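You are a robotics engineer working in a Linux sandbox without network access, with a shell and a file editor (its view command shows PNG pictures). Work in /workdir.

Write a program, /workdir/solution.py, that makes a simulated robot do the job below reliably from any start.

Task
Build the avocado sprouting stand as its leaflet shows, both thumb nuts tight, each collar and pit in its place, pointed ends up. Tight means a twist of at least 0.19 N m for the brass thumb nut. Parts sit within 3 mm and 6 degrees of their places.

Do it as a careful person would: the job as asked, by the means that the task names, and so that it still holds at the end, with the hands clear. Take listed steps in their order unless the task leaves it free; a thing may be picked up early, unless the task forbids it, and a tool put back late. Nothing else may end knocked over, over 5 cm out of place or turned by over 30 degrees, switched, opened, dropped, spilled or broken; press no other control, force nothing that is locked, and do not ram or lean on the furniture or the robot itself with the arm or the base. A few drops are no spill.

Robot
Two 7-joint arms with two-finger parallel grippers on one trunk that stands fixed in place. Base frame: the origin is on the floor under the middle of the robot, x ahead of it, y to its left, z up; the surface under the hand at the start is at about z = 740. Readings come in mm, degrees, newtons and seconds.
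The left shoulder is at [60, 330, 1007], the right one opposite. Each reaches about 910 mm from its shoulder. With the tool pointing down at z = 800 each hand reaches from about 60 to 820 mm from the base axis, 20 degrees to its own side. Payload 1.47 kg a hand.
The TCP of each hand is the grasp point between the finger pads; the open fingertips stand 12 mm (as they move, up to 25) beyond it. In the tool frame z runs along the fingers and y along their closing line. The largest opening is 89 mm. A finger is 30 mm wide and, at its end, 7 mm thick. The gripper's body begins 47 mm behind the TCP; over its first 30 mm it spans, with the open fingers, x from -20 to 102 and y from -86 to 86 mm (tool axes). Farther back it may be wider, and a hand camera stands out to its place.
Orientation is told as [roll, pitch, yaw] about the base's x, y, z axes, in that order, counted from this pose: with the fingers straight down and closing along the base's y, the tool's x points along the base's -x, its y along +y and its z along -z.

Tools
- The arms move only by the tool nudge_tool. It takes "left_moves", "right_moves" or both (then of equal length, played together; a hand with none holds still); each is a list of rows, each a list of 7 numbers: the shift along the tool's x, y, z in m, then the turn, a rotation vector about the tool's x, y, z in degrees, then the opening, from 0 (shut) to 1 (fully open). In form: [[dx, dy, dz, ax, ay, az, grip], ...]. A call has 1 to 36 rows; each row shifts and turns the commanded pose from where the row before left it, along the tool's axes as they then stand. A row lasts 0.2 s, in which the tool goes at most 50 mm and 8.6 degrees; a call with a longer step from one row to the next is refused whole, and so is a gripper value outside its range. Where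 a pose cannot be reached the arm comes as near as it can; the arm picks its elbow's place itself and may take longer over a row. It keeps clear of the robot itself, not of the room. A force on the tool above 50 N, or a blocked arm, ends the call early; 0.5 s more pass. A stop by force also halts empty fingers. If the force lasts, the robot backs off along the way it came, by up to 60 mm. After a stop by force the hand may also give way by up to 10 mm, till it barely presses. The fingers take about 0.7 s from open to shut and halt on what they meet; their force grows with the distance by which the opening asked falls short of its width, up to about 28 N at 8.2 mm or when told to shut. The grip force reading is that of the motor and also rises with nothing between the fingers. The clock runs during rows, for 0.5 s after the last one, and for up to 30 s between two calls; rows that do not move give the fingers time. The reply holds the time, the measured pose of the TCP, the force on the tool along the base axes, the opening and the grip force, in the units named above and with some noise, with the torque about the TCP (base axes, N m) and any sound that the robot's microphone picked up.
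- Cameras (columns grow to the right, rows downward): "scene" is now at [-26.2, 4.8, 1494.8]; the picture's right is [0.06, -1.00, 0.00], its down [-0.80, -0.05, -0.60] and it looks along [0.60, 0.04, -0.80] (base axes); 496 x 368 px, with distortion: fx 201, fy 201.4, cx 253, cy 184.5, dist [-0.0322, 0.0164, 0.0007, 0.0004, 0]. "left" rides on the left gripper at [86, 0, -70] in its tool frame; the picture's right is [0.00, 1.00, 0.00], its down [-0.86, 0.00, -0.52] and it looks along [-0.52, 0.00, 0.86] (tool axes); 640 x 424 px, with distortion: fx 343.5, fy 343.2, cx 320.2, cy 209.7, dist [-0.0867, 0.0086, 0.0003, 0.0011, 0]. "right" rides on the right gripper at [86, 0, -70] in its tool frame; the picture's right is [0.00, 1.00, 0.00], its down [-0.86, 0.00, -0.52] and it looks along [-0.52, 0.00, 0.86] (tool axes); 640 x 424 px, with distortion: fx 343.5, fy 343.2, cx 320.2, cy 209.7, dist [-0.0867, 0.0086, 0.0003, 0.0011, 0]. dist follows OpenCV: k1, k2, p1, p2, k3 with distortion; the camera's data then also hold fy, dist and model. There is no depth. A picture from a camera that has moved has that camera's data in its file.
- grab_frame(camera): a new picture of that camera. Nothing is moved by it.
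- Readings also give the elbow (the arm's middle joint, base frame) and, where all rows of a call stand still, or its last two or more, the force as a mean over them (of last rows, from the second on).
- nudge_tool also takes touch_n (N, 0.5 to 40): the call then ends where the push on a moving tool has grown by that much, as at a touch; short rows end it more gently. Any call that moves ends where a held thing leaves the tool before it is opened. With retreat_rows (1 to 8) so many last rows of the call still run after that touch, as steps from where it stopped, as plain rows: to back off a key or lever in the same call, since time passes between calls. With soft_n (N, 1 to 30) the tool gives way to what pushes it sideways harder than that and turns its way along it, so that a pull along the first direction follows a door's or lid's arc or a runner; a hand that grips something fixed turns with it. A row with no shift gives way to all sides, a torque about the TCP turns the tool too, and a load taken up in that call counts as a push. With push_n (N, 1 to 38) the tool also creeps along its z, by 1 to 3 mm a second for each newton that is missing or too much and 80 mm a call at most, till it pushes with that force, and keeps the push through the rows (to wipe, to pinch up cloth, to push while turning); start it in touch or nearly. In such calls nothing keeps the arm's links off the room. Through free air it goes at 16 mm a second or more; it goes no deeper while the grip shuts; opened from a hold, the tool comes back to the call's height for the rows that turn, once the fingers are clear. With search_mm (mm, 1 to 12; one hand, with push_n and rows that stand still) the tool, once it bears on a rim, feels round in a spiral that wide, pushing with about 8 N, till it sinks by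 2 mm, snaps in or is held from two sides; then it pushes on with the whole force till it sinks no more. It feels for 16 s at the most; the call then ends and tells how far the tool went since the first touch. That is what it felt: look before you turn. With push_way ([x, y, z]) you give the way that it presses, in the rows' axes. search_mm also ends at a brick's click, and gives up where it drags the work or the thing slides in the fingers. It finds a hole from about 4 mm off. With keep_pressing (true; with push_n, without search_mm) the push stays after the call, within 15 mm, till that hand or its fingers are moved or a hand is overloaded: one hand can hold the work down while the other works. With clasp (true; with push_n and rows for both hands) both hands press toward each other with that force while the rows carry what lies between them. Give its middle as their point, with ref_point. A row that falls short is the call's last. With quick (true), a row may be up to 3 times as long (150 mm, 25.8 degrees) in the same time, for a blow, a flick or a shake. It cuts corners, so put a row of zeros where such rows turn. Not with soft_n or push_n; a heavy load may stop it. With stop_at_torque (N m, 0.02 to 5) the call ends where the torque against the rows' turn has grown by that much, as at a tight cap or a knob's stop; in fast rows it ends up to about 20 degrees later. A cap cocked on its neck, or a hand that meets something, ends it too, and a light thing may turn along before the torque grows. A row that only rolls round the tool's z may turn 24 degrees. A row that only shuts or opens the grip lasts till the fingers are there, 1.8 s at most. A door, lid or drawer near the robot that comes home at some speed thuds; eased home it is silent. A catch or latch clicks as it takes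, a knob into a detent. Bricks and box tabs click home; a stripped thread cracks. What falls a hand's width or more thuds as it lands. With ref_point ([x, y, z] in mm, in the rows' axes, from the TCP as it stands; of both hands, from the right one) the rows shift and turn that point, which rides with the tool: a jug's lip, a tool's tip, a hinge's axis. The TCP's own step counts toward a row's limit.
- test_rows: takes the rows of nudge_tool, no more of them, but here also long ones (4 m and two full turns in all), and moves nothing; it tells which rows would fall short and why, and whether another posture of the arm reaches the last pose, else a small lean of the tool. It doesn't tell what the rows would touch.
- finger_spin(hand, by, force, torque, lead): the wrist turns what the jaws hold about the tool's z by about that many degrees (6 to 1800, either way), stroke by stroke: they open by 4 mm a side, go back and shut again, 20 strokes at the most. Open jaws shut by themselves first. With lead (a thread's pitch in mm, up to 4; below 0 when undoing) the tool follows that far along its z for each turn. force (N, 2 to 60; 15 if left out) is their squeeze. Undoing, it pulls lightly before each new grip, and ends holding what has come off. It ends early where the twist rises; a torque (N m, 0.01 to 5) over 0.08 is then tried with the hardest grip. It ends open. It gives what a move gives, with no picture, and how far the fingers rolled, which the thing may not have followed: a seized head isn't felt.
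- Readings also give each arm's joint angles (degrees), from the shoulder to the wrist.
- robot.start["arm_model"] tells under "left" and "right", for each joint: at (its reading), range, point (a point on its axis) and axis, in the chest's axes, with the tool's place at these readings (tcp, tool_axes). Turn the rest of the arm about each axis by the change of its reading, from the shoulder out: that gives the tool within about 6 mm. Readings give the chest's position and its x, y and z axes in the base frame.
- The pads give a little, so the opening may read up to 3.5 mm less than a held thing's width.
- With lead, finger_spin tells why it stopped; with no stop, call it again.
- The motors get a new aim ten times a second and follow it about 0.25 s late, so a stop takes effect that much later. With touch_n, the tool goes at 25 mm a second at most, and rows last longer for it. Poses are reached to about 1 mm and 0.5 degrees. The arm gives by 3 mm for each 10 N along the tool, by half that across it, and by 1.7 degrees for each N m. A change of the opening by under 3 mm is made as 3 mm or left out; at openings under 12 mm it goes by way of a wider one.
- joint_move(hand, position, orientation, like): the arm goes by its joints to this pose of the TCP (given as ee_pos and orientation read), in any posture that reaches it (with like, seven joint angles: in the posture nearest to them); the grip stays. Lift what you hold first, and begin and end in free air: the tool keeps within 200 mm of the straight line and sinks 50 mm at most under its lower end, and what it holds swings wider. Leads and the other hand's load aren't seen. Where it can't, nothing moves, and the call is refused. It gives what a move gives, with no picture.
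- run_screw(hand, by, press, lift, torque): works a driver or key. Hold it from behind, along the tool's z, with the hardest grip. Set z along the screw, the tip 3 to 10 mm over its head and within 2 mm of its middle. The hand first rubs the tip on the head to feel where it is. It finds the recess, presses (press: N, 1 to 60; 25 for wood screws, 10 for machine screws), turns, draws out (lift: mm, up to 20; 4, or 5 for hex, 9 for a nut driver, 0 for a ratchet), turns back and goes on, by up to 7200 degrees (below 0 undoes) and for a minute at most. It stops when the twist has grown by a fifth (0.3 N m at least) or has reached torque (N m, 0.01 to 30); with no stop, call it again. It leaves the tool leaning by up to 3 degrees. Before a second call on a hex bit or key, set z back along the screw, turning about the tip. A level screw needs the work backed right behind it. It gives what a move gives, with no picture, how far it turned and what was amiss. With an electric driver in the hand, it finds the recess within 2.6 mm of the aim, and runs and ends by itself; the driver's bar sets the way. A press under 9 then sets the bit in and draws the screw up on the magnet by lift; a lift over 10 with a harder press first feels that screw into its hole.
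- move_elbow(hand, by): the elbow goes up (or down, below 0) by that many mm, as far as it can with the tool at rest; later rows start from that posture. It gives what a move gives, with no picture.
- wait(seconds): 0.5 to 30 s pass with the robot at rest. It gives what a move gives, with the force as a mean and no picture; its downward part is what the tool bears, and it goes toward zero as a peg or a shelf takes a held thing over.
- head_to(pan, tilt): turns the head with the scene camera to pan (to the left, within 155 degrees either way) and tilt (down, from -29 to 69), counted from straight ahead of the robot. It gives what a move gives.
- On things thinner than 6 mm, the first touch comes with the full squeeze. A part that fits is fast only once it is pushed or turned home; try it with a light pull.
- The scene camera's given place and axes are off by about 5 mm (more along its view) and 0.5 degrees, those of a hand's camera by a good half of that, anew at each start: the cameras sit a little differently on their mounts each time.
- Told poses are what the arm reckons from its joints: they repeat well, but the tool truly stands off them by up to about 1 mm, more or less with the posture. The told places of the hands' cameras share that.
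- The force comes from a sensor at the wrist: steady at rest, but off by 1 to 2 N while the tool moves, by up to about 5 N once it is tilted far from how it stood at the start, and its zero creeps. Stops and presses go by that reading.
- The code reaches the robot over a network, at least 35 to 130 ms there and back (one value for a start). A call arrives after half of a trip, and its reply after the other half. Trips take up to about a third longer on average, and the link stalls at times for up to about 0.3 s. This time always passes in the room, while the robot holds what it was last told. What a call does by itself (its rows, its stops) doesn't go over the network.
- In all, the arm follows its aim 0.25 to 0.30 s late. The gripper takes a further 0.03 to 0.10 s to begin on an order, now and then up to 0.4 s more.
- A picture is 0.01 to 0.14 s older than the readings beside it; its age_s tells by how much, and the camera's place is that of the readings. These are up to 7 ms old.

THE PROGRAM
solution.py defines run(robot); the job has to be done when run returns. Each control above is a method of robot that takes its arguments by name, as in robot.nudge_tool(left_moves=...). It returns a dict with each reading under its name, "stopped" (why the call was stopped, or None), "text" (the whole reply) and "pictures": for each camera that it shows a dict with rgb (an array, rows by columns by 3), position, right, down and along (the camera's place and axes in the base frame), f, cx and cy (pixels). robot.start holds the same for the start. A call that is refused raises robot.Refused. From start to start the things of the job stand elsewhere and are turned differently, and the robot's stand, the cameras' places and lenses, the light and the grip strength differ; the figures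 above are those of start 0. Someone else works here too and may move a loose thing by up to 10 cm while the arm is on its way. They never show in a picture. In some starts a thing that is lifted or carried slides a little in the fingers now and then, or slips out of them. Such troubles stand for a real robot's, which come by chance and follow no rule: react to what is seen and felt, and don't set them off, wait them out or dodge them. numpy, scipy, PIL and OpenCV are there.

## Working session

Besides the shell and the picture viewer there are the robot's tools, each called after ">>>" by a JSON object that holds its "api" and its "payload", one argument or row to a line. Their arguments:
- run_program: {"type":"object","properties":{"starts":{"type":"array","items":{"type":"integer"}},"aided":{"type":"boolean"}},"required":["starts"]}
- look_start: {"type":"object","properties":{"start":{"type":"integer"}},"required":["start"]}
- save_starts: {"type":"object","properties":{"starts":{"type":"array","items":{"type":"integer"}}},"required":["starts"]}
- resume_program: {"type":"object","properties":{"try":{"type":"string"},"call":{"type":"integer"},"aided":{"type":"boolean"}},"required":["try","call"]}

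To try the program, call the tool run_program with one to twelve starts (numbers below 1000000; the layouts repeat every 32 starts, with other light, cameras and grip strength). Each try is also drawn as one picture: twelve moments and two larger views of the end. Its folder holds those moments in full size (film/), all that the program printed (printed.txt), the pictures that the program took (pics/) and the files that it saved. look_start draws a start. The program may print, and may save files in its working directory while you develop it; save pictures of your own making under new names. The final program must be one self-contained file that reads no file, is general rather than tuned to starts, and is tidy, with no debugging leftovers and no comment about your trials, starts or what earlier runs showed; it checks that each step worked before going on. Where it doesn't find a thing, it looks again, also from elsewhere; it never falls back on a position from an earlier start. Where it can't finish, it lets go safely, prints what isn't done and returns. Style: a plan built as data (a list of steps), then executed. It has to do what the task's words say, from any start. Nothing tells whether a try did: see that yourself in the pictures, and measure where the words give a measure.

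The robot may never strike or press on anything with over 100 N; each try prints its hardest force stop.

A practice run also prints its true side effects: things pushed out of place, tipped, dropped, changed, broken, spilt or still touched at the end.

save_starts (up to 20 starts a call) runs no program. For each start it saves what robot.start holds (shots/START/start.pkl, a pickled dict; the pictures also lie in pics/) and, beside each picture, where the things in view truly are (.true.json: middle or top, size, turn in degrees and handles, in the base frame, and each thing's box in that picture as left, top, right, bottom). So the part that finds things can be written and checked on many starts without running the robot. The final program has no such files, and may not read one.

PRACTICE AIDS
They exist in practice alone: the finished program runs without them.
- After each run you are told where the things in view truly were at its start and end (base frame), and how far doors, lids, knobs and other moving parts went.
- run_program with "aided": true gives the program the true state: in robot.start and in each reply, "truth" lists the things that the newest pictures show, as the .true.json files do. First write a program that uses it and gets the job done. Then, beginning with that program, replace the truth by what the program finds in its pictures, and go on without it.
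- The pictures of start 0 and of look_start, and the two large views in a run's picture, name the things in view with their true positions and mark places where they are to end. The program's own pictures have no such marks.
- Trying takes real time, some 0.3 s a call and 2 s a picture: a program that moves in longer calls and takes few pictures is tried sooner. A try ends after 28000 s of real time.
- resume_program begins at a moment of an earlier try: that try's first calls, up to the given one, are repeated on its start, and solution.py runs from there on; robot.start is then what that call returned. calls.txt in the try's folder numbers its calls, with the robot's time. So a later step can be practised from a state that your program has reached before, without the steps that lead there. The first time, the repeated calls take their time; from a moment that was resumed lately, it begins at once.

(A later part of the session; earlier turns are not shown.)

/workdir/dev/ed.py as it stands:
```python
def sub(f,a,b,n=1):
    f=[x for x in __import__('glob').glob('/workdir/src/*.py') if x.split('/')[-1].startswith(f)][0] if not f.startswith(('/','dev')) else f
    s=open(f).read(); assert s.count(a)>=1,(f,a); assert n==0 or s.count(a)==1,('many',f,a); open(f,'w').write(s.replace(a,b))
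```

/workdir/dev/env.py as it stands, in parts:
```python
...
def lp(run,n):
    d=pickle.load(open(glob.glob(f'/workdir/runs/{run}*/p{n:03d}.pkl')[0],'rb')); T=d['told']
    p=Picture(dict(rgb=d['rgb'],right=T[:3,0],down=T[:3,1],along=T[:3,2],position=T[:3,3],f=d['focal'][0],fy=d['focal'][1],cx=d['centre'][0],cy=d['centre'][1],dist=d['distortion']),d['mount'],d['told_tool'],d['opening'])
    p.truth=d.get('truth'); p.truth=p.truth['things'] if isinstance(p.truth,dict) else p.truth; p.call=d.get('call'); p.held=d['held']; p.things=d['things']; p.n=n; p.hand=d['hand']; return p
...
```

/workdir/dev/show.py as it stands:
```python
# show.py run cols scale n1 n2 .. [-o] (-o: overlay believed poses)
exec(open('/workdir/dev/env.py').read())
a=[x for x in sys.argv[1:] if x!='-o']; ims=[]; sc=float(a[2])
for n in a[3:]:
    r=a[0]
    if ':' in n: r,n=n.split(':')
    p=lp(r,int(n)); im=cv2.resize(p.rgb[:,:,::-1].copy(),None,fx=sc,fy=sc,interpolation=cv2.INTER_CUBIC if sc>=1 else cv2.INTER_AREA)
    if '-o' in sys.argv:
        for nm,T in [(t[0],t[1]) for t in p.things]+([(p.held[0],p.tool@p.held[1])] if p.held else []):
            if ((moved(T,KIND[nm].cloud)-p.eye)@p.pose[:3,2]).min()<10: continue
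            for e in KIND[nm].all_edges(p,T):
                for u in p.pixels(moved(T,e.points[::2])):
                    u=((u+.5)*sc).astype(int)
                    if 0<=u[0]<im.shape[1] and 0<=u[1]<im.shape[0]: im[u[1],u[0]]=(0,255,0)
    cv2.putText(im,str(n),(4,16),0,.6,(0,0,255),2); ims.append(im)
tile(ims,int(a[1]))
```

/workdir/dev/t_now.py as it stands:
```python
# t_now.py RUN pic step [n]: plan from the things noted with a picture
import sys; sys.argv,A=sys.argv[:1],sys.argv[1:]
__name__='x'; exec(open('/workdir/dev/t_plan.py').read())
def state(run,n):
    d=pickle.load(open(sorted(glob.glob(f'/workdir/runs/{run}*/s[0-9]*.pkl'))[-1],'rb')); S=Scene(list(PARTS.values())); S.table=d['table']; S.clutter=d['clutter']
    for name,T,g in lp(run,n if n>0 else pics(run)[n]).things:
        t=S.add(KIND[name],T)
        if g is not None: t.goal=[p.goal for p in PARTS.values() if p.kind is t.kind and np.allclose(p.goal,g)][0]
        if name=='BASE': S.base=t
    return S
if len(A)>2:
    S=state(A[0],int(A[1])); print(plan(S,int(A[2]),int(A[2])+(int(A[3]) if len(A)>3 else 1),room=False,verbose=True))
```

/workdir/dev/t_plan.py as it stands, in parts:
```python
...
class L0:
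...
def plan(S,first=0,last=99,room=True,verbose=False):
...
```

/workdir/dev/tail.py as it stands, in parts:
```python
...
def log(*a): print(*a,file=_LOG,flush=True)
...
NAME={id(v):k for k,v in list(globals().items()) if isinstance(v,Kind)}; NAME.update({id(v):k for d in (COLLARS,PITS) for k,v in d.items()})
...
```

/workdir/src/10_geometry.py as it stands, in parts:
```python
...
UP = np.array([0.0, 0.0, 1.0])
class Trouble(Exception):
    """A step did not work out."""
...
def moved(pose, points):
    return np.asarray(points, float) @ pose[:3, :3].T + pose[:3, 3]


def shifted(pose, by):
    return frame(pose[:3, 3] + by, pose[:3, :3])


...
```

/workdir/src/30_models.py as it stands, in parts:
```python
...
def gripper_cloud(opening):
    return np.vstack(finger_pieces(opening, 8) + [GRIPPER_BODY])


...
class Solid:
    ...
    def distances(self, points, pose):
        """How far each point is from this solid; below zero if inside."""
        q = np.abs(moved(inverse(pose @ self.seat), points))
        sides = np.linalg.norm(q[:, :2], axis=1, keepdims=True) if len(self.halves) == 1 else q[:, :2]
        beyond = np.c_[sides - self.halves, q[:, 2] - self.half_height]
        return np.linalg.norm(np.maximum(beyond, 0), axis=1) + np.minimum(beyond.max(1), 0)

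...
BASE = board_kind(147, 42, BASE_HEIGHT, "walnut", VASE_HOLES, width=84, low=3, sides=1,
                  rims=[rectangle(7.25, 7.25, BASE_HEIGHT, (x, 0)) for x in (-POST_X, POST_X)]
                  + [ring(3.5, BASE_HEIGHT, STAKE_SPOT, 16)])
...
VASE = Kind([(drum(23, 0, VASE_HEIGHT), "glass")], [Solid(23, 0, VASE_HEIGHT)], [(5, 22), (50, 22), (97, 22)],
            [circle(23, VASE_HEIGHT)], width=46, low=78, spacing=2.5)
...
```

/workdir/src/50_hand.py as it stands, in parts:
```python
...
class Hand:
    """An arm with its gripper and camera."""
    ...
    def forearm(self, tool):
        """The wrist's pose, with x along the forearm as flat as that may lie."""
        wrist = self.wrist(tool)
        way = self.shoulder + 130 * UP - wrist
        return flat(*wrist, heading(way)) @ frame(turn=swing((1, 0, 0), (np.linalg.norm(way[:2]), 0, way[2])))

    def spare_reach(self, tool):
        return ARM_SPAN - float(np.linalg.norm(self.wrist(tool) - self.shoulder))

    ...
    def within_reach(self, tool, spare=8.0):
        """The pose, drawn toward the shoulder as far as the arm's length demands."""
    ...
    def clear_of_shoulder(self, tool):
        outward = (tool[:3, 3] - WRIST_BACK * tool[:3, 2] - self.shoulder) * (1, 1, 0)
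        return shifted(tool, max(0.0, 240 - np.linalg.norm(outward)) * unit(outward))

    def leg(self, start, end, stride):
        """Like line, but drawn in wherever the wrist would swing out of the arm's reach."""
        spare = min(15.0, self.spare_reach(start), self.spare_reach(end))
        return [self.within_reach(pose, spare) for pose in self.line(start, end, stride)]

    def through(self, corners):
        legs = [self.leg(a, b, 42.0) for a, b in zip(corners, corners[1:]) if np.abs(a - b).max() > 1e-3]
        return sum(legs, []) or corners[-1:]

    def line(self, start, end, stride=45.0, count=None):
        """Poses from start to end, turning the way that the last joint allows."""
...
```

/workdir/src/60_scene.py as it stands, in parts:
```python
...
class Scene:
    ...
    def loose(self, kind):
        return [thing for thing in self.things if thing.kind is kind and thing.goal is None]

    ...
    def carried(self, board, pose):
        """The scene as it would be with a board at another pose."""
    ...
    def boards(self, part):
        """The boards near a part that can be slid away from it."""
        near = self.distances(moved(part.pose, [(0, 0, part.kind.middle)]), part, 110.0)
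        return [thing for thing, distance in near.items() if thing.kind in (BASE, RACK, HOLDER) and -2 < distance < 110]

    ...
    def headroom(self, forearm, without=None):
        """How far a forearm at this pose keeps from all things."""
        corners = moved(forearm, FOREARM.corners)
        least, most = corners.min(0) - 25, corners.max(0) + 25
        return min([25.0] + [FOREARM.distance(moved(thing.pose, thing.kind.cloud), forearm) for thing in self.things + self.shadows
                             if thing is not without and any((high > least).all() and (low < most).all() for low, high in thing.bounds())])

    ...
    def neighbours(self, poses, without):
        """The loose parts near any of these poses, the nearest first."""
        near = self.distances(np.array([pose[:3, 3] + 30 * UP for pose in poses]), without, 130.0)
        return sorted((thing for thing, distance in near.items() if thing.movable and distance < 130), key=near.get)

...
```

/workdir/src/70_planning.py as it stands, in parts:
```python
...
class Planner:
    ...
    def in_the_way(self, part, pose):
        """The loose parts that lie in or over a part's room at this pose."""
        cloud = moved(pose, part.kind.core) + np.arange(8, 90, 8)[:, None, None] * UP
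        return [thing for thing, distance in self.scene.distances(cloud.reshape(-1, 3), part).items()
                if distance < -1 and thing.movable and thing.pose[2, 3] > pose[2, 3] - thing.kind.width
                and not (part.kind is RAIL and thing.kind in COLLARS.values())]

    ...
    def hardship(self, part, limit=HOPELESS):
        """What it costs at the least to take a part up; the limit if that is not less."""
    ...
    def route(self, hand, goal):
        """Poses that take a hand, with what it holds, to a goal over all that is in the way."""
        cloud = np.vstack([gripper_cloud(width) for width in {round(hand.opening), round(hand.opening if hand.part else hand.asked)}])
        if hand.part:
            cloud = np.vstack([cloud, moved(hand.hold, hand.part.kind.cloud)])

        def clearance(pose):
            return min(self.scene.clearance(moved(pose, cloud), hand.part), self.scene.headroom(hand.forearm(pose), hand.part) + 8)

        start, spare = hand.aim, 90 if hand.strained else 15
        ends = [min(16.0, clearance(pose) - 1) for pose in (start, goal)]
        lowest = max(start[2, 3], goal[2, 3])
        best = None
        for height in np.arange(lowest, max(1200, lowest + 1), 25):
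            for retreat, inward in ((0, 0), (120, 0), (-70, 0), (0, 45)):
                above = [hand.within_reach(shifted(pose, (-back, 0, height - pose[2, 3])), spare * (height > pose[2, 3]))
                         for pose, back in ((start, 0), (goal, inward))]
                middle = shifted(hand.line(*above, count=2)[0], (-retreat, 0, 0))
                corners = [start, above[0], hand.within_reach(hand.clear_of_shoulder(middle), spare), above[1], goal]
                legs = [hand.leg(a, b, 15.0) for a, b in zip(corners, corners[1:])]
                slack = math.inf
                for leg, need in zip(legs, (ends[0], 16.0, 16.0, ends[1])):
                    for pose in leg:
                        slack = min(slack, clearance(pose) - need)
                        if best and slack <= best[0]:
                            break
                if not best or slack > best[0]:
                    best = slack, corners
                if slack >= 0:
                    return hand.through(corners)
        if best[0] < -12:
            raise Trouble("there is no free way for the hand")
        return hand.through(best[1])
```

View /workdir/pics/m.png

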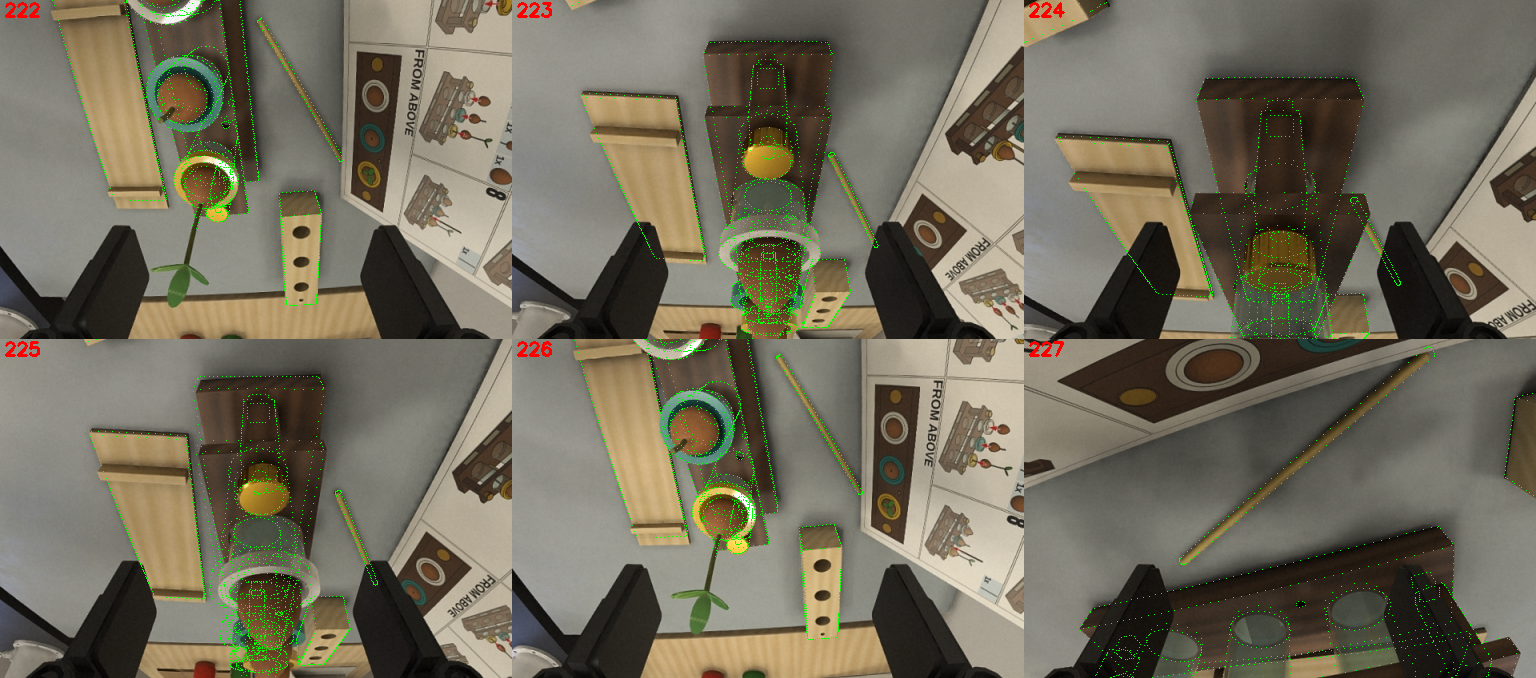

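```bash
cd /workdir; cat dev/t_plan.py | head -70; cat > /tmp/t.py <<'E'
import sys; sys.argv=sys.argv[:1]
exec(open('/workdir/dev/t_now.py').read())
S=state('024_start191',227); p=lp('024_start191',227)
H=hands() if 'hands' in globals() and callable(hands) else None
print(H)
E
python /tmp/t.py
```

```text
# t_plan.py layouts.. : plan whole job on truth scenes (both leafy directions)
exec(open('/workdir/dev/env.py').read())
NAME={id(v):k for k,v in KIND.items()}
class L0:
    reply={f'{h}_{k}':v for h,sg in(('left',1),('right',-1)) for k,v in (('ee_pos',[412,330*sg,1046]),('orientation',[0,31,180]),('gripper_width',88.8))}
def truth_scene(s,sign=0):
    L=layout(s); S=Scene(); S.table=np.array([[235,-590],[1000,-590],[1000,650],[235,650]],np.float32)
    for t in L:
        n=t['name']; x,y,z=t['centre']; F=flat(x,y,TABLE,t['yaw'])
        if n=='sprouting stand base': S.base=S.add(BASE,F)
        elif n=='stand post': S.add(POST,shifted(F,5*UP))
        elif n=='vase rail': S.add(RAIL,shifted(F,(z-744.5+1)*UP))
        elif n=='glass vase': S.add(VASE,F)
        elif 'collar' in n: S.add(COLLARS[n.split()[0]],F)
        elif 'nut' in n: S.add(NUT,F)
        elif n=='rail rest': S.add(REST,F)
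        elif n.startswith('bare'):
            R=S.add(RACK,F@frame((10,0,0))).pose
            for k,nm in((PITS['bare'],'bare'),(PITS['sprouted'],'sprouted'),(STAKE,'stake')): S.add(k,R@frame(RACK_SEATS[nm]))
        elif n.startswith('leafy'):
            d=compass(t['yaw']-90+180*sign); S.add(PITS['leafy'],frame(np.array([x,y,max(z,757.5)])-41*d,swing(UP,d)))
    P=[p.pose for p in S.loose(POST)]
    if len(P)==2: S.add(HOLDER,flat(*(P[0]+P[1])[:2,3]/2,TABLE,heading(P[1][:3,3]-P[0][:3,3])))
    for y in (0,60,120,180,-60,-120):
        T=flat(798,S.base.pose[1,3]+y,TABLE,-90)
        if S.clearance(moved(T,LEAFLET.cloud)+[0,0,10])>2: S.add(LEAFLET,T); break
    return S
def desc(m): return f"{NAME[id(m.part.kind)][:4]}{'' if m.final else '>T'}:{m.hand.name[0]}{tool_angles(m.pick.tool[:3,:3])[1]:.0f}/{tool_angles(m.place.tool[:3,:3])[1]:.0f}c{m.cost:.0f}"
def do(PL,m):
    if m.part.kind in (RACK,BASE,HOLDER):
        d=(m.goal-m.part.pose)[:2,3].round(); PL.scene.carry(m.part,m.goal); return str(d)
    h=m.hand; h.aim=shifted(m.pick.tool,PL.rise(m.part,m.part.pose)*UP); h.part=m.part; h.hold=inverse(m.grip.tool); h.asked=m.part.kind.width; L0.reply[h.name+'_gripper_width']=h.asked
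    try: PL.route(h,shifted(m.place.tool,PL.rise(m.part,m.goal)*UP)); r=''
    except Trouble: r='NOROUTE'
    h.part=None; m.part.pose=m.goal; return r
def plan(S,first=0,last=99,room=True,verbose=False):
    PL=Planner(S,[Hand(L0,'left',1),Hand(L0,'right',-1)]); out=[]; places=list(PARTS.values()); t0=time.time(); slow=0
    for _ in range(4*room):
        m=PL.room_making(places)
        if not m: break
        out.append('ROOM '+desc(m)+do(PL,m))
    for pl in places[first:last]:
        if not S.loose(pl.kind): out.append('no'+NAME[id(pl.kind)]); S.add(pl.kind,S.base.pose@pl.goal).goal=pl.goal; continue
        for _ in range(5):
            t1=time.time(); m=PL.next_move(S.loose(pl.kind),S.base.pose@pl.goal,pl.kind is NUT); slow=max(slow,time.time()-t1)
            if not m: out.append('FAIL '+NAME[id(pl.kind)]); p=S.loose(pl.kind)[0]; p.pose=S.base.pose@pl.goal; p.goal=pl.goal; break
            r=do(PL,m)
            if verbose or r or m.cost>45 or not m.final and m.part.kind is not NUT: out.append(desc(m)+r)
            if m.final: m.part.goal=pl.goal; break
            if tilt(m.goal)>45 and m.part.kind.height<30 or m.goal[2,3]>745 and m.part.kind.stands: m.part.pose=shifted(m.goal,-TURNING_ROOM*UP)
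        else: out.append('LOOP')
    return ' '.join(out)+' [%.0fs max %.0f]'%(time.time()-t0,slow)
def real_scene(s):
    for f in sorted(glob.glob('/workdir/runs/01[4-9]*/s00.pkl')+glob.glob('/workdir/runs/0[2-9]*/[rs]00.pkl')+glob.glob('/workdir/scenes/*/s00.pkl')):
        if int(f.split('start')[-1].split('/')[0])%32==s:
            d=pickle.load(open(f,'rb')); S=Scene(); S.table=d['table']
            for n,v in d['things']:
                t=S.add(KIND[n],v['pose'])
                if n=='BASE': S.base=t
            return S
if __name__=='__main__':
  for s in map(int,sys.argv[1:]):
        S=real_scene(s); print(s,'R' if S else 'T',plan(S or truth_scene(s,0)),flush=True)
None
```

```bash
cd /workdir; cat > /tmp/t.py <<'E'
import sys; sys.argv=sys.argv[:1]
exec(open('/workdir/dev/t_now.py').read())
S=state('024_start191',227); p=lp('024_start191',227)
h=Hand(L0,'left',1); h.aim=p.tool; PL=Planner(S,[h,Hand(L0,'right',-1)])
print(h.spare_reach(h.aim))
for dz in range(0,250,25):
    T=shifted(h.aim,dz*UP); T2=h.within_reach(T,15)
    print(dz,h.spare_reach(T),T2[:3,3],{NAME[id(t.kind)]:round(d) for t,d in S.distances(moved(T2,gripper_cloud(89))).items()},S.headroom(h.forearm(T2)))
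print(len(PL.route(h,h.parking)))
E
python /tmp/t.py
```

```text
18.765089086569105
0 18.765089086569105 [739.13 150.44 830.53] {'LEAFLET': 22, 'leafy': 22} 25.0
25 15.490671801665371 [739.13 150.44 855.53] {'LEAFLET': 25, 'leafy': 22} 25.0
50 11.252175456189775 [735.33 151.45 880.53] {'LEAFLET': 25, 'leafy': 19} 25.0
75 6.0686696790191945 [730.07 152.84 905.53] {'LEAFLET': 25, 'leafy': 18} 25.0
100 -0.037200612686547174 [723.87 154.48 930.53] {'LEAFLET': 25, 'leafy': 24} 25.0
125 -7.039678199008108 [716.76 156.36 955.53] {'LEAFLET': 25, 'leafy': 22} 25.0
150 -14.910388991168588 [708.4  158.57 980.53] {'leafy': 14} 25.0
175 -23.618850017897103 [ 698.88  161.09 1005.53] {'leafy': 22} 25.0
200 -33.13297187612784 [ 688.2   163.92 1030.53] {} 25.0
225 -43.41954025794416 [ 676.06  167.13 1055.53] {} 25.0Traceback (most recent call last):
  File "/tmp/t.py", line 9, in <module>
    print(len(PL.route(h,h.parking)))
              ~~~~~~~~^^^^^^^^^^^^^
  File "/workdir/src/70_planning.py", line 374, in route
    raise Trouble("there is no free way for the hand")
x.Trouble: there is no free way for the hand
```

```bash
cd /workdir; python - <<'E'
exec(open('dev/ed.py').read())
s=open('src/70_planning.py').read()
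i=s.index("        start, spare = hand.aim, 90 if hand.strained else 15")
s=s[:i]+'''        start, spare = hand.aim, 90 if hand.strained else 15
        leaving, arriving = (min(16.0, clearance(pose) - 1) for pose in (start, goal))
        lowest = max(start[2, 3], goal[2, 3])
        best = -math.inf, None
        for height in np.arange(lowest, max(1200, lowest + 1), 25):
            up = hand.climb(start, height, spare)
            way_out = max(min(clearance(pose) - leaving for pose in [start, *hand.through(up, 15.0)]), -11.0)
            for retreat, inward in ((0, 0), (120, 0), (-70, 0), (0, 45)):
                down = hand.climb(goal, height, spare, inward)[::-1]
                middle = shifted(hand.line(up[-1], down[0], count=2)[0], (-retreat, 0, 0))
                across = [up[-1], hand.within_reach(hand.clear_of_shoulder(middle), spare), down[0]]
                slack = way_out
                for corners, need in ((across, 16.0), (down, arriving)):
                    for pose in hand.through(corners, 15.0):
                        if slack > best[0]:
                            slack = min(slack, clearance(pose) - need)
                if slack > best[0]:
                    best = slack, up + across + down
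                if slack >= 0:
                    return hand.through(best[1])
        if best[0] < -12:
            raise Trouble("there is no free way for the hand")
        return hand.through(best[1])
'''
open('src/70_planning.py','w').write(s)
sub('50','''    def through(self, corners):
        legs = [self.leg(a, b, 42.0) for a, b in zip(corners, corners[1:]) if np.abs(a - b).max() > 1e-3]
        return sum(legs, []) or corners[-1:]
''','''    def through(self, corners, stride=42.0):
        legs = [self.leg(a, b, stride) for a, b in zip(corners, corners[1:]) if np.abs(a - b).max() > 1e-3]
        return sum(legs, []) or corners[-1:]

    def climb(self, pose, height, spare, inward=0.0):
        """Poses from this one up to a height: at first straight, then drawn in till the arm has so much reach to spare."""
        rise = height - pose[2, 3]
        shares = np.linspace(0, 1, math.ceil(rise / 38) + 1)[1:]
        return [pose] + [self.within_reach(shifted(pose, (-inward * share ** 2, 0, rise * share)), 3 + (spare - 3) * share ** 2)
                         for share in shares]
''')
E
python /tmp/t.py | tail -1
grep -n -E "DROP|EXAMINED|TROUBLE|MOVE|STEP|GAVEUP|STOCK|SITS" runs/024_start184/log.txt | cut -c1-220 | sed -n '/STEP 7/,$p' | awk '!s[substr($0,index($0,":"),40)]++' | head -50
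```

```text
19
294:STEP 7 the vase at IN LEAF t673.5 cpu 32
295:  MOVE VASE [807.2 320.1 740.1] left final=True to [645.9 -38.4 756. ] cost 7 [180.  10.  -0.] c4 [120.  10.   0.] c3
307:DROP VASE [710.7 139.7 887.5]
311:TROUBLE the part slipped out of the fingers
322:STOCK [('LEAFLET', 814, -33, 741), ('BASE', 646, 40, 740), ('HOLDER', 562, 331, 740), ('RACK', 719, -244, 740), ('bare', 719, -234, 788), ('sprouted', 718, -294, 788), ('STAKE', 717, -330, 752), ('leafy', 436, -84, 7
354:EXAMINED VASE True [718.   93.4 758.6] [ 0.1 -1.   0. ] TRUE t90 [723.0, 43.0, 763.0]
355:  NO MOVE
356:TROUBLE no hand can get at the part
368:EXAMINED VASE True [717.7  94.5 758.7] [ 0.2 -1.   0. ] TRUE t90 [723.0, 43.0, 763.0]
378:EXAMINED VASE True [717.9  93.5 758.2] [ 0.1 -1.   0. ] TRUE t90 [723.0, 43.0, 763.0]
399:EXAMINED VASE True [717.7  94.3 758.8] [ 0.2 -1.   0. ] TRUE t90 [723.0, 43.0, 763.0]
409:EXAMINED VASE True [717.8  93.6 758.2] [ 0.2 -1.   0. ] TRUE t90 [723.0, 43.0, 763.0]
430:EXAMINED VASE True [717.7  94.7 757.9] [ 0.2 -1.   0. ] TRUE t90 [723.0, 43.0, 763.0]
440:EXAMINED VASE True [717.8  93.9 757.5] [ 0.2 -1.   0. ] TRUE t90 [723.0, 43.0, 763.0]
454:EXAMINED VASE True [717.7  94.  757.9] [ 0.1 -1.   0. ] TRUE t90 [723.0, 43.0, 763.0]
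458:GAVEUP 7 no hand can get at the part
459:STEP 8 the white collar t914.1 cpu 74
467:EXAMINED VASE True [717.9  93.4 757.7] [ 0.2 -1.   0. ] TRUE t90 [723.0, 43.0, 763.0]
468:  MOVE white [ 512.4 -300.6  740.9] right final=True to [645.3 117.6 848. ] cost 5 [-180.   10.    0.] c1 [-150.   10.   -0.] c4
494:SITS white True 1 [ 1.8 -0.1  2.4] tilt 2.0 [-1.9 -0.6] TRUE t0 [646.0, 117.0, 857.0]
495:STEP 9 the teal collar t954.1 cpu 78
509:EXAMINED teal True [743.7 -34.2 740.8] [-0.  0.  1.] TRUE t0 [743.0, -34.0, 749.0]
510:  MOVE BASE [645.4  40.  740. ] right final=False to [628.1  50.  740. ] cost 59 [-90.   0.  -0.] c2 [-90.   0.  -0.] c2
531:EXAMINED VASE True [715.5  92.1 761.9] [ 0.2 -1.   0. ] TRUE t90 [723.0, 43.0, 763.0]
532:  MOVE teal [743.7 -34.2 740.8] left final=True to [633.8  46.3 848.1] cost 29 [135.  20.   0.] c25 [134.  20.   0.] c3
557:SITS teal True 1 [ 0.5 -0.2  0. ] tilt 0.0 [ 0. -0.] TRUE t0 [634.0, 46.0, 857.0]
558:STEP 11 the bare pit t1043.0 cpu 107
559:  MOVE bare [ 718.7 -234.4  788. ] right final=True to [636.3 124.2 852.4] cost 45 [-135.   20.   -0.] c5 [-166.   20.    0.] c20
572:DROP bare [ 717.8 -234.3  869.6]
597:EXAMINED bare True [ 702.8 -237.9  798.5] [0.9 0.2 0.3] TRUE t68 [722.0, -233.0, 806.0]
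604:EXAMINED sprouted True [ 717.4 -294.6  787.5] [-0.  0.  1.] TRUE t0 [717.0, -294.0, 807.0]
623:EXAMINED STAKE True [ 716.8 -330.7  751.2] [-0.  0.  1.] TRUE t0 [717.0, -330.0, 852.0]
624:  MOVE bare [ 702.8 -237.9  798.5] right final=True to [636.3 124.2 852.4] cost 100 [-169.    1.    4.] c9 [-171.   70.    0.] c71
656:SITS bare True 2 [ 1.1 -1.7  0.5] tilt 1.8 [-0.2  1.8] TRUE t1 [637.0, 124.0, 874.0]
657:STEP 12 the sprouted pit t1183.7 cpu 121
658:  MOVE sprouted [ 717.4 -294.6  787.5] right final=True to [634.   46.6 852.6] cost 31 [120.  20.  -0.] c14 [-151.   20.    0.] c17
673:DROP sprouted [ 716.1 -292.9  910.9]
698:EXAMINED sprouted True [ 717.4 -294.5  787.4] [ 0. -0.  1.] TRUE t8 [717.0, -294.0, 807.0]
717:EXAMINED STAKE True [ 716.4 -330.5  751.4] [-0. -0.  1.] TRUE t1 [716.0, -331.0, 852.0]
718:  MOVE sprouted [ 717.4 -294.5  787.4] right final=True to [634.   46.6 852.6] cost 32 [120.  20.  -0.] c15 [-151.   20.    0.] c17
745:SITS sprouted False 2 [-1.  -2.2  0.6] tilt 7.9 [3.1 7.2] TRUE t7 [634.0, 47.0, 871.0]
746:TROUBLE the part does not sit right
747:  MOVE sprouted [632.9  43.9 853.2] left final=True to [633.9  46.1 852.6] cost 27 [-121.    2.    1.] c14 [149.  10.   0.] c13
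776:SITS sprouted True 2 [-0.1  0.1  0.7] tilt 0.4 [ 0.1 -0.4] TRUE t1 [634.0, 46.0, 871.0]
777:STEP 14 the stake t1362.0 cpu 135
778:  MOVE STAKE [ 716.4 -330.5  751.4] right final=True to [654.3   6.3 746.1] cost 5 [180.  10.  -1.] c2 [-151.   10.    0.] c3
782:TROUBLE the part is not where it was seen
814:EXAMINED STAKE True [ 716.4 -330.3  751.1] [0. 0. 1.] TRUE t1 [719.0, -329.0, 852.0]
815:  MOVE STAKE [ 716.4 -330.3  751.1] right final=True to [654.3   6.3 746.1] cost 5 [-180.    9.    0.] c2 [-151.   10.    0.] c3
827:DROP STAKE [655.1   6.8 889.4]
```

```bash
cd /workdir; sed -n 323,354p runs/024_start184/log.txt | cut -c1-160 | grep -v '^  #' | head -40; cat > /tmp/t.py <<'E'
import sys; sys.argv=sys.argv[:1]
exec(open('/workdir/dev/t_now.py').read())
import re
n=int(re.findall(r'p\[(\d+)',open('runs/024_start184/log.txt').read().split('\n')[366])[0]); print(n)
for fix in (0,1):
    S=state('024_start184',n); v=S.loose(VASE)[0]
    if fix: v.pose=shifted(v.pose,(4,0,763-v.pose[2,3]))
    print(v.pose[:3,3],v.pose[:3,2],plan(S,7,8,room=False,verbose=True))
E
python /tmp/t.py
```

```text
    study VASE p[81, 82, 83] ag0.11 at[726.5  21.8 740. ] d[ 0.2  0.3 -0. ] r[ 0. -0.  0.]
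    study VASE p[81, 82, 83] ag0.12 at[727.4  22.2 740. ] d[0.8 0.4 0. ] r[ 0. -0. -0.]
    study VASE p[81, 82, 83] ag0.33 at[728.   21.6 739.7] d[ 0.3  0.  -0.3] r[-0.2 -0.8 -0. ]
    study VASE p[81, 82, 83] ag1.21 at[733.3  -5.8 759.4] d[ 0.1  0.1 -0.2] r[0.2 0.  0.5]
    study VASE p[81, 82, 83] ag1.26 at[717.6  94.4 759.1] d[ 0.1  1.5 -0.1] r[-0.1 -0.   0.3]
    study VASE p[81, 82, 83] ag1.24 at[717.6  94.4 759.1] d[ 0.  0. -0.] r[0. 0. 0.]
    study VASE p[81, 82, 83] ag1.29 at[717.4  95.1 758.9] d[ 0.2  0.8 -1. ] r[0.6 0.1 0.3]
    study VASE p[81, 82, 83] ag0.25 at[645.5 -38.  756.1] d[-0.6  0.6  0.1] r[-0.2 -0.1  0. ]
    study VASE p[81, 82, 83] ag0.26 at[645.4 -38.  756.1] d[-0. -0.  0.] r[-0. -0.  0.]
    study VASE p[81, 82, 83] ag0.27 at[645.7 -39.1 756. ] d[ 0.  -0.1 -0. ] r[-0.7 -0.2 -0. ]
    study VASE p[84, 85, 86] ag1.22 at[718.   93.4 758.6] d[ 0.2 -1.  -0.4] r[-0.1 -0.  -0.1]
    study VASE p[84, 85, 86] ag1.13 at[732.8  -5.5 759.5] d[ 0.4 -1.  -0.5] r[-0.1 -0.  -0.2]
    study VASE p[84, 85, 86] ag1.22 at[718.   93.4 758.6] d[-0.  0. -0.] r[-0. -0.  0.]
    study VASE p[84, 85, 86] ag1.18 at[717.8  94.2 758.7] d[ 0.2  0.8 -0.9] r[0.8 0.1 0.3]
    study VASE p[84, 85, 86] ag1.22 at[718.   93.5 758.5] d[ 0.1  0.  -0.2] r[-0.  -0.   0.1]
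    study VASE p[84, 85, 86] ag1.13 at[732.9  -5.6 759.3] d[ 0.1 -0.1 -0.1] r[-0. -0. -0.]
    study VASE p[84, 85, 86] ag1.21 at[718.   93.5 758.5] d[ 0.  0. -0.] r[0. 0. 0.]
    study VASE p[84, 85, 86] ag1.18 at[717.9  94.1 758.7] d[ 0.2  0.6 -0.6] r[0.6 0.1 0.2]
    study VASE p[84, 85, 86] ag0.18 at[645.2 -39.4 755.9] d[-0.9 -0.6 -0.1] r[-0.3 -0.1  0. ]
    study VASE p[84, 85, 86] ag0.18 at[645.3 -39.2 755.9] d[0.1 0.2 0. ] r[-0. -0.  0.]
    study VASE p[84, 85, 86] ag0.17 at[645.  -39.9 755.8] d[-0.2 -0.1 -0.1] r[-0.3  0.  -0. ]
EXAMINED VASE True [718.   93.4 758.6] [ 0.1 -1.   0. ] TRUE t90 [723.0, 43.0, 763.0]
87
[718.03  93.42 758.57] [ 0.15 -0.99  0.01] FAIL VASE [1s max 1]
[722.03  93.42 763.  ] [ 0.15 -0.99  0.01] FAIL VASE [1s max 1]
```

```bash
cd /workdir; cat > /tmp/t.py <<'E'
import sys; sys.argv=sys.argv[:1]
exec(open('/workdir/dev/t_now.py').read())
S=state('024_start184',87); v=S.loose(VASE)[0]; v.pose=shifted(v.pose,(0,0,763-v.pose[2,3]))
PL=Planner(S,[Hand(L0,'left',1),Hand(L0,'right',-1)])
print([(NAME[id(t.kind)],t.pose[:3,3].round().tolist()) for t in S.things])
print(PL.hardship(v),[NAME[id(t.kind)] for t in PL.in_the_way(v,v.pose)],[NAME[id(t.kind)] for t in S.boards(v)],[NAME[id(t.kind)] for t in S.neighbours([v.pose],v)])
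for t in S.neighbours([v.pose],v): print(NAME[id(t.kind)],PL.hardship(t))
for d in (20,40,68):
  with S.carried(S.base,shifted(S.base.pose,(-d,0,0))): print(d,PL.hardship(v),{NAME[id(t.kind)]:round(x) for t,x in S.distances(moved(S.base.pose,BASE.cloud),S.base).items() if t.goal is None})
E
python /tmp/t.py; python dev/show.py 024_start184 3 0.8 87 88 89 -o
```

```text
[('LEAFLET', [814.0, -33.0, 741.0]), ('BASE', [646.0, 40.0, 740.0]), ('RAIL', [646.0, 40.0, 820.0]), ('POST', [644.0, 170.0, 747.0]), ('POST', [647.0, -90.0, 747.0]), ('HOLDER', [562.0, 331.0, 740.0]), ('RACK', [719.0, -244.0, 740.0]), ('bare', [719.0, -234.0, 788.0]), ('sprouted', [718.0, -294.0, 788.0]), ('STAKE', [717.0, -330.0, 752.0]), ('leafy', [436.0, -84.0, 758.0]), ('white', [512.0, -301.0, 741.0]), ('yellow', [612.0, -208.0, 740.0]), ('NUT', [646.0, -90.0, 829.0]), ('NUT', [646.0, 169.0, 831.0]), ('REST', [541.0, 22.0, 741.0]), ('VASE', [646.0, 39.0, 756.0]), ('VASE', [645.0, 117.0, 756.0]), ('VASE', [718.0, 93.0, 763.0]), ('teal', [743.0, -29.0, 740.0])]
170.0 ['teal'] ['BASE'] ['teal']
teal 170.0
20 170.0 {'REST': 1}
40 170.0 {'REST': -3}
68 170.0 {'REST': -4}
```

View /workdir/pics/m.png

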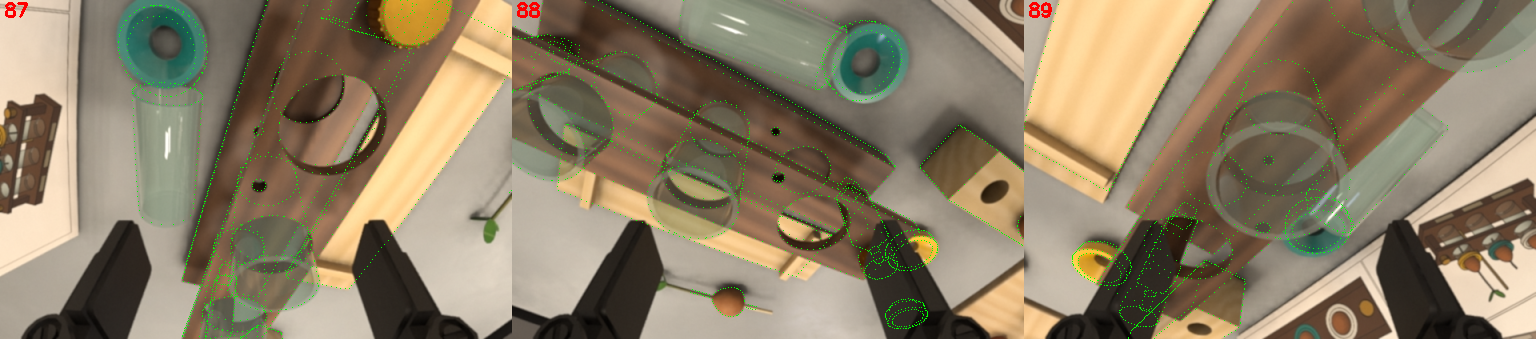

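```bash
cd /workdir; f(){ grep -n -E "DROP|EXAMINED|TROUBLE|MOVE|STEP|GAVEUP|SITS|LOWER|POISE" runs/$1/log.txt | cut -c1-170 | sed -n "/STEP $2 /,/STEP $3 /p" | awk '!s[substr($0,index($0,":"),26)]++' | head -$4; }; f 024_start186 8 14 50; f 024_start186 14 99 12
```

```text
417:STEP 8 the white collar t946.5 cpu 50
418:  MOVE white [ 841.5 -334.   739.8] right final=True to [670.1  34.  848. ] cost 21 [150.  20.  -0.] c18 [-145.   20.   -0.] c3
433:DROP white [ 779.1 -223.8  893.6]
436:TROUBLE the part slipped out of the fingers
467:EXAMINED white False [670.9 594.  775. ] [-0.8 -0.6  0.2] TRUE t175 [859.0, -152.0, 751.0]
494:EXAMINED white False [701.7 567.4 786.7] [-0.  -0.9 -0.4] TRUE t175 [859.0, -152.0, 751.0]
547:EXAMINED white True [ 859.9 -152.1  758.6] [-0.  0. -1.] TRUE t175 [859.0, -152.0, 751.0]
548:  NO MOVE
549:TROUBLE no hand can get at the part
793:EXAMINED white True [ 860.5 -150.6  763.4] [-0.3  0.  -1. ] TRUE t175 [859.0, -152.0, 751.0]
838:GAVEUP 8 no hand can get at the part
839:STEP 9 the teal collar t1355.5 cpu 137
879:  MOVE teal [ 660.1 -285.8  739.8] right final=True to [656.9 -42.9 848. ] cost 2 [-165.    0.   -0.] c1 [-145.   -0.   -0.] c1
891:DROP teal [ 658.8 -286.   820.8]
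918:EXAMINED teal True [ 689.4 -346.2  756.8] [ 0.  0. -1.] TRUE t180 [690.0, -346.0, 749.0]
919:  MOVE teal [ 689.4 -346.2  756.8] right final=False to [400. 160. 758.] cost 116 [180.  10.  -0.] c5 [-120.   10.   -0.] c1
938:LOWER teal True pecks 0 [ 0.2 -0.1 10.1] tilt 0.3
955:EXAMINED teal True [399.4 159.8 757.2] [ 0.  0. -1.] TRUE t180 [399.0, 160.0, 749.0]
956:  MOVE teal [399.4 159.8 757.2] left final=False to [390.8   9.2 778. ] cost 110 [120. -40.  -0.] c12 [135.  50.   0.] c18
997:EXAMINED teal True [354.2  36.7 740.4] [-0.  0.  1.] TRUE t0 [354.0, 37.0, 749.0]
998:  MOVE teal [354.2  36.7 740.4] right final=True to [656.9 -42.9 848. ] cost 2 [-135.    0.    0.] c0 [-145.   -0.   -0.] c1
1023:SITS teal True 1 [-0.3 -0.8  0. ] tilt 0.0 [0. 0.] TRUE t0 [656.0, -43.0, 857.0]
1024:STEP 10 the yellow collar t1620.6 cpu 244
1025:  MOVE yellow [ 488.3 -282.1  740.1] right final=True to [ 643.9 -119.4  848. ] cost 1 [180.   0.  -0.] c0 [-145.   -0.   -0.] c1
1037:DROP yellow [ 618.6 -146.4  892.7]
1066:EXAMINED yellow True [ 542.9 -171.4  748.1] [0.  0.4 0.9] TRUE t158 [543.0, -165.0, 765.0]
1067:  MOVE yellow [ 542.9 -171.4  748.1] right final=True to [ 643.9 -119.4  848. ] cost 39 [-117.   11.   11.] c33 [-130.   30.   -0.] c7
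1085:LOWER yellow True pecks 0 [ 0.1  0.2 -0.9] tilt 0.1
1091:SITS yellow True 1 [ 0.2 -0.2 -0. ] tilt 0.0 [0. 0.] TRUE t180 [644.0, -120.0, 865.0]
1092:STEP 12 the sprouted pit t1705.5 cpu 252
1093:  MOVE sprouted [ 748.8 -380.9  788. ] right final=True to [657.1 -43.4 852.5] cost 35 [120.  20.  -0.] c18 [-160.   20.   -0.] c17
1116:POISE True [0.26, -0.12, 2.0] lean [ 0. -0.] seat [656.8 -43.5 852.5] nominal [-0.2 -0.3]
1123:SITS sprouted True 2 [ 0.  -1.3 -0.1] tilt 3.2 [-2.1 -2.3] TRUE t4 [656.0, -44.0, 871.0]
1124:STEP 13 the leafy pit t1746.6 cpu 254
1125:  MOVE leafy [ 371.9 -201.2  758.7] right final=True to [ 643.2 -118.6  852.5] cost 65 [123. -33.   0.] c15 [-170.   60.    0.] c50
1131:TROUBLE the part has shifted
1133:  MOVE leafy [ 368.5 -196.9  759. ] right final=True to [ 643.2 -118.6  852.5] cost 63 [124. -33.   0.] c13 [-170.   60.    0.] c50
1145:DROP leafy [ 517.9 -153.9  913.4]
1173:EXAMINED leafy True [ 451.  -484.8  754.9] [ 0.9 -0.3 -0. ] TRUE t90 [489.0, -499.0, 755.0]
1174:  MOVE leafy [ 451.  -484.8  754.9] right final=True to [ 643.2 -118.6  852.5] cost 66 [161. -20.   0.] c3 [-170.   70.    0.] c63
1191:POISE False [0.12, 0.2, 17.68] lean [-0.2 -0.1] seat [ 642.5 -120.6  852.5] nominal [-0.5  0.4]
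1199:POISE False [-0.11, -0.05, 17.88] lean [-0.2 -0.2] seat [ 642.4 -121.3  852.5] nominal [-0.5 -0. ]
1207:POISE False [-0.31, 0.43, 17.58] lean [0.2 0.2] seat [ 642.1 -121.6  852.5] nominal [-1.  -0.6]
1208:TROUBLE the part does not go into its place
1216:LOWER leafy True pecks 0 [-0.3  0.1  9.8] tilt 0.1
1231:  MOVE leafy [ 451.2 -484.7  755.1] right final=True to [ 643.1 -121.   852.6] cost 64 [161. -20.   0.] c3 [-150.   70.   -0.] c61
1248:POISE False [0.21, 0.86, 18.36] lean [-0.1  0.1] seat [ 642.7 -122.3  852.5] nominal [-1.  -1.4]
1256:POISE False [0.71, 0.76, 18.26] lean [ 0.  -0.2] seat [ 642.9 -122.1  852.5] nominal [-1.  -1.3]
1264:POISE False [0.62, 0.2, 18.33] lean [ 0.2 -0.2] seat [ 643.3 -122.3  852.5] nominal [-0.5 -1.4]
1287:EXAMINED leafy True [ 452.3 -484.6  754.8] [ 0.9 -0.3 -0. ] TRUE t90 [490.0, -499.0, 755.0]
1620:STEP 14 the stake t2310.8 cpu 293
1632:EXAMINED leafy True [ 452.9 -484.   754.4] [ 0.9 -0.3 -0. ] TRUE t90 [491.0, -500.0, 755.0]
1633:  MOVE STAKE [ 750.7 -416.5  752. ] right final=True to [671.9 -84.4 746. ] cost 5 [-180.   10.    0.] c3 [-160.   10.   -0.] c2
1645:DROP STAKE [ 714.2 -413.6  890.6]
1650:TROUBLE the part slipped out of the fingers
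1674:EXAMINED bare True [ 746.1 -320.8  788. ] [0. 0. 1.] TRUE t0 [746.0, -320.0, 809.0]
1696:EXAMINED STAKE False [ 749.6 -399.6  752. ] [0. 0. 1.] TRUE t90 [677.0, -463.0, 3.0]
1734:TROUBLE the part is nowhere in sight
2249:GAVEUP 14 the part is nowhere in sight
2256:SITS sprouted True 2 [-0.1 -1.1 -0.3] tilt 3.4 [-1.9 -2.8] TRUE t4 [656.0, -44.0, 871.0]
```

```bash
cd /workdir
sed -n 1045,1091p runs/024_start186/log.txt | cut -c1-150 | grep -v '^  #' | grep -v 'ag0.[0-2]'
```

```text
STOCK [('LEAFLET', 803, 67, 740), ('LEAFLET', 778, 787, 740), ('BASE', 657, -43, 740), ('HOLDER', 518, 189, 740), ('RACK', 747, -331, 741), ('bare', 7
    study yellow p[220, 221, 222] ag0.71 at[ 543.2 -167.8  741.6] d[-0.3 -1.   1. ] r[-0.2  0.1  0. ]
    study yellow p[220, 221, 222] ag0.53 at[ 545.5 -167.1  758.7] d[ 2.  -0.3  0.1] r[-0.2 -0.1 -0. ]
    study yellow p[220, 221, 222] ag0.71 at[ 543.2 -167.9  741.6] d[ 0.  -0.1  0. ] r[-0.  0. -0.]
    study yellow p[220, 221, 222] ag1.58 at[ 542.9 -171.4  748.1] d[-0.3 -2.3  6.3] r[-21.7   0.2  -0. ]
    study yellow p[220, 221, 222] ag0.71 at[ 543.1 -167.6  741.3] d[ 0.1 -0.3  0.7] r[-0.1  0.1  0. ]
    study yellow p[220, 221, 222] ag0.55 at[ 545.1 -167.4  758.9] d[ 2.  -0.1  0.3] r[-0.3 -0.   0. ]
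    study yellow p[220, 221, 222] ag0.68 at[ 543.1 -167.8  741.3] d[ 0.  -0.2  0. ] r[-0.  0. -0.]
    study yellow p[220, 221, 222] ag1.58 at[ 542.9 -171.4  748.1] d[-0.2 -2.6  6.6] r[-21.7   0.2  -0. ]
EXAMINED yellow True [ 542.9 -171.4  748.1] [0.  0.4 0.9] TRUE t158 [543.0, -165.0, 765.0]
  MOVE yellow [ 542.9 -171.4  748.1] right final=True to [ 643.9 -119.4  848. ] cost 39 [-117.   11.   11.] c33 [-130.   30.   -0.] c7
    study yellow p[223] ag1.60 at[ 542.4 -172.4  748.1] d[-0.5 -0.9 -0.1] r[ 0.2  0.8 -0.3]
    study yellow p[224] ag1.72 at[ 542.8 -172.1  747.9] d[ 0.4  0.3 -0.2] r[-0.3 -0.4  0.2]
    hold p225 (1.5, 0.05, 0.05) ag0.75 [-0.1 -0.   0.   0.   0.  -0. ]
    hold p225 (4, 5, 6) ag0.74 [-0.2  0.   1.4 -0.  -3.6 -0. ]
    hold p225 (0.05, 5, 3) ag0.74 [-0.  -0.   1.3 -0.  -3.4 -0. ]
    hold p226 (0.05, 5, 3) ag0.64 [-0.  -0.   0.1  0.  -0.8  0. ]
    hold p226 (4, 5, 6) ag0.65 [-0.1 -0.   0.1 -0.  -0.5  0. ]
    meas STAND p[226] ag0.89 at[657.  -43.5 740. ] d[-0. -1.  0.] r[-0.   0.  -0.1]
    home [ 643.5 -120.7  877.9]
LOWER yellow True pecks 0 [ 0.1  0.2 -0.9] tilt 0.1
    meas STAND p[227] ag0.93 at[657.  -43.4 740. ] d[-0.   0.1  0. ] r[-0.  0. -0.]
    study yellow p[227] ag1.71 at[ 643.9 -120.5  848. ] d[ 0.2 -0.2 -0. ] r[-0.  0.  0.]
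    study yellow p[227] ag1.72 at[ 643.3 -121.1  847.1] d[-0.3 -0.7 -0.9] r[-1.8  2.5 -0. ]
SITS yellow True 1 [ 0.2 -0.2 -0. ] tilt 0.0 [0. 0.] TRUE t180 [644.0, -120.0, 865.0]
```

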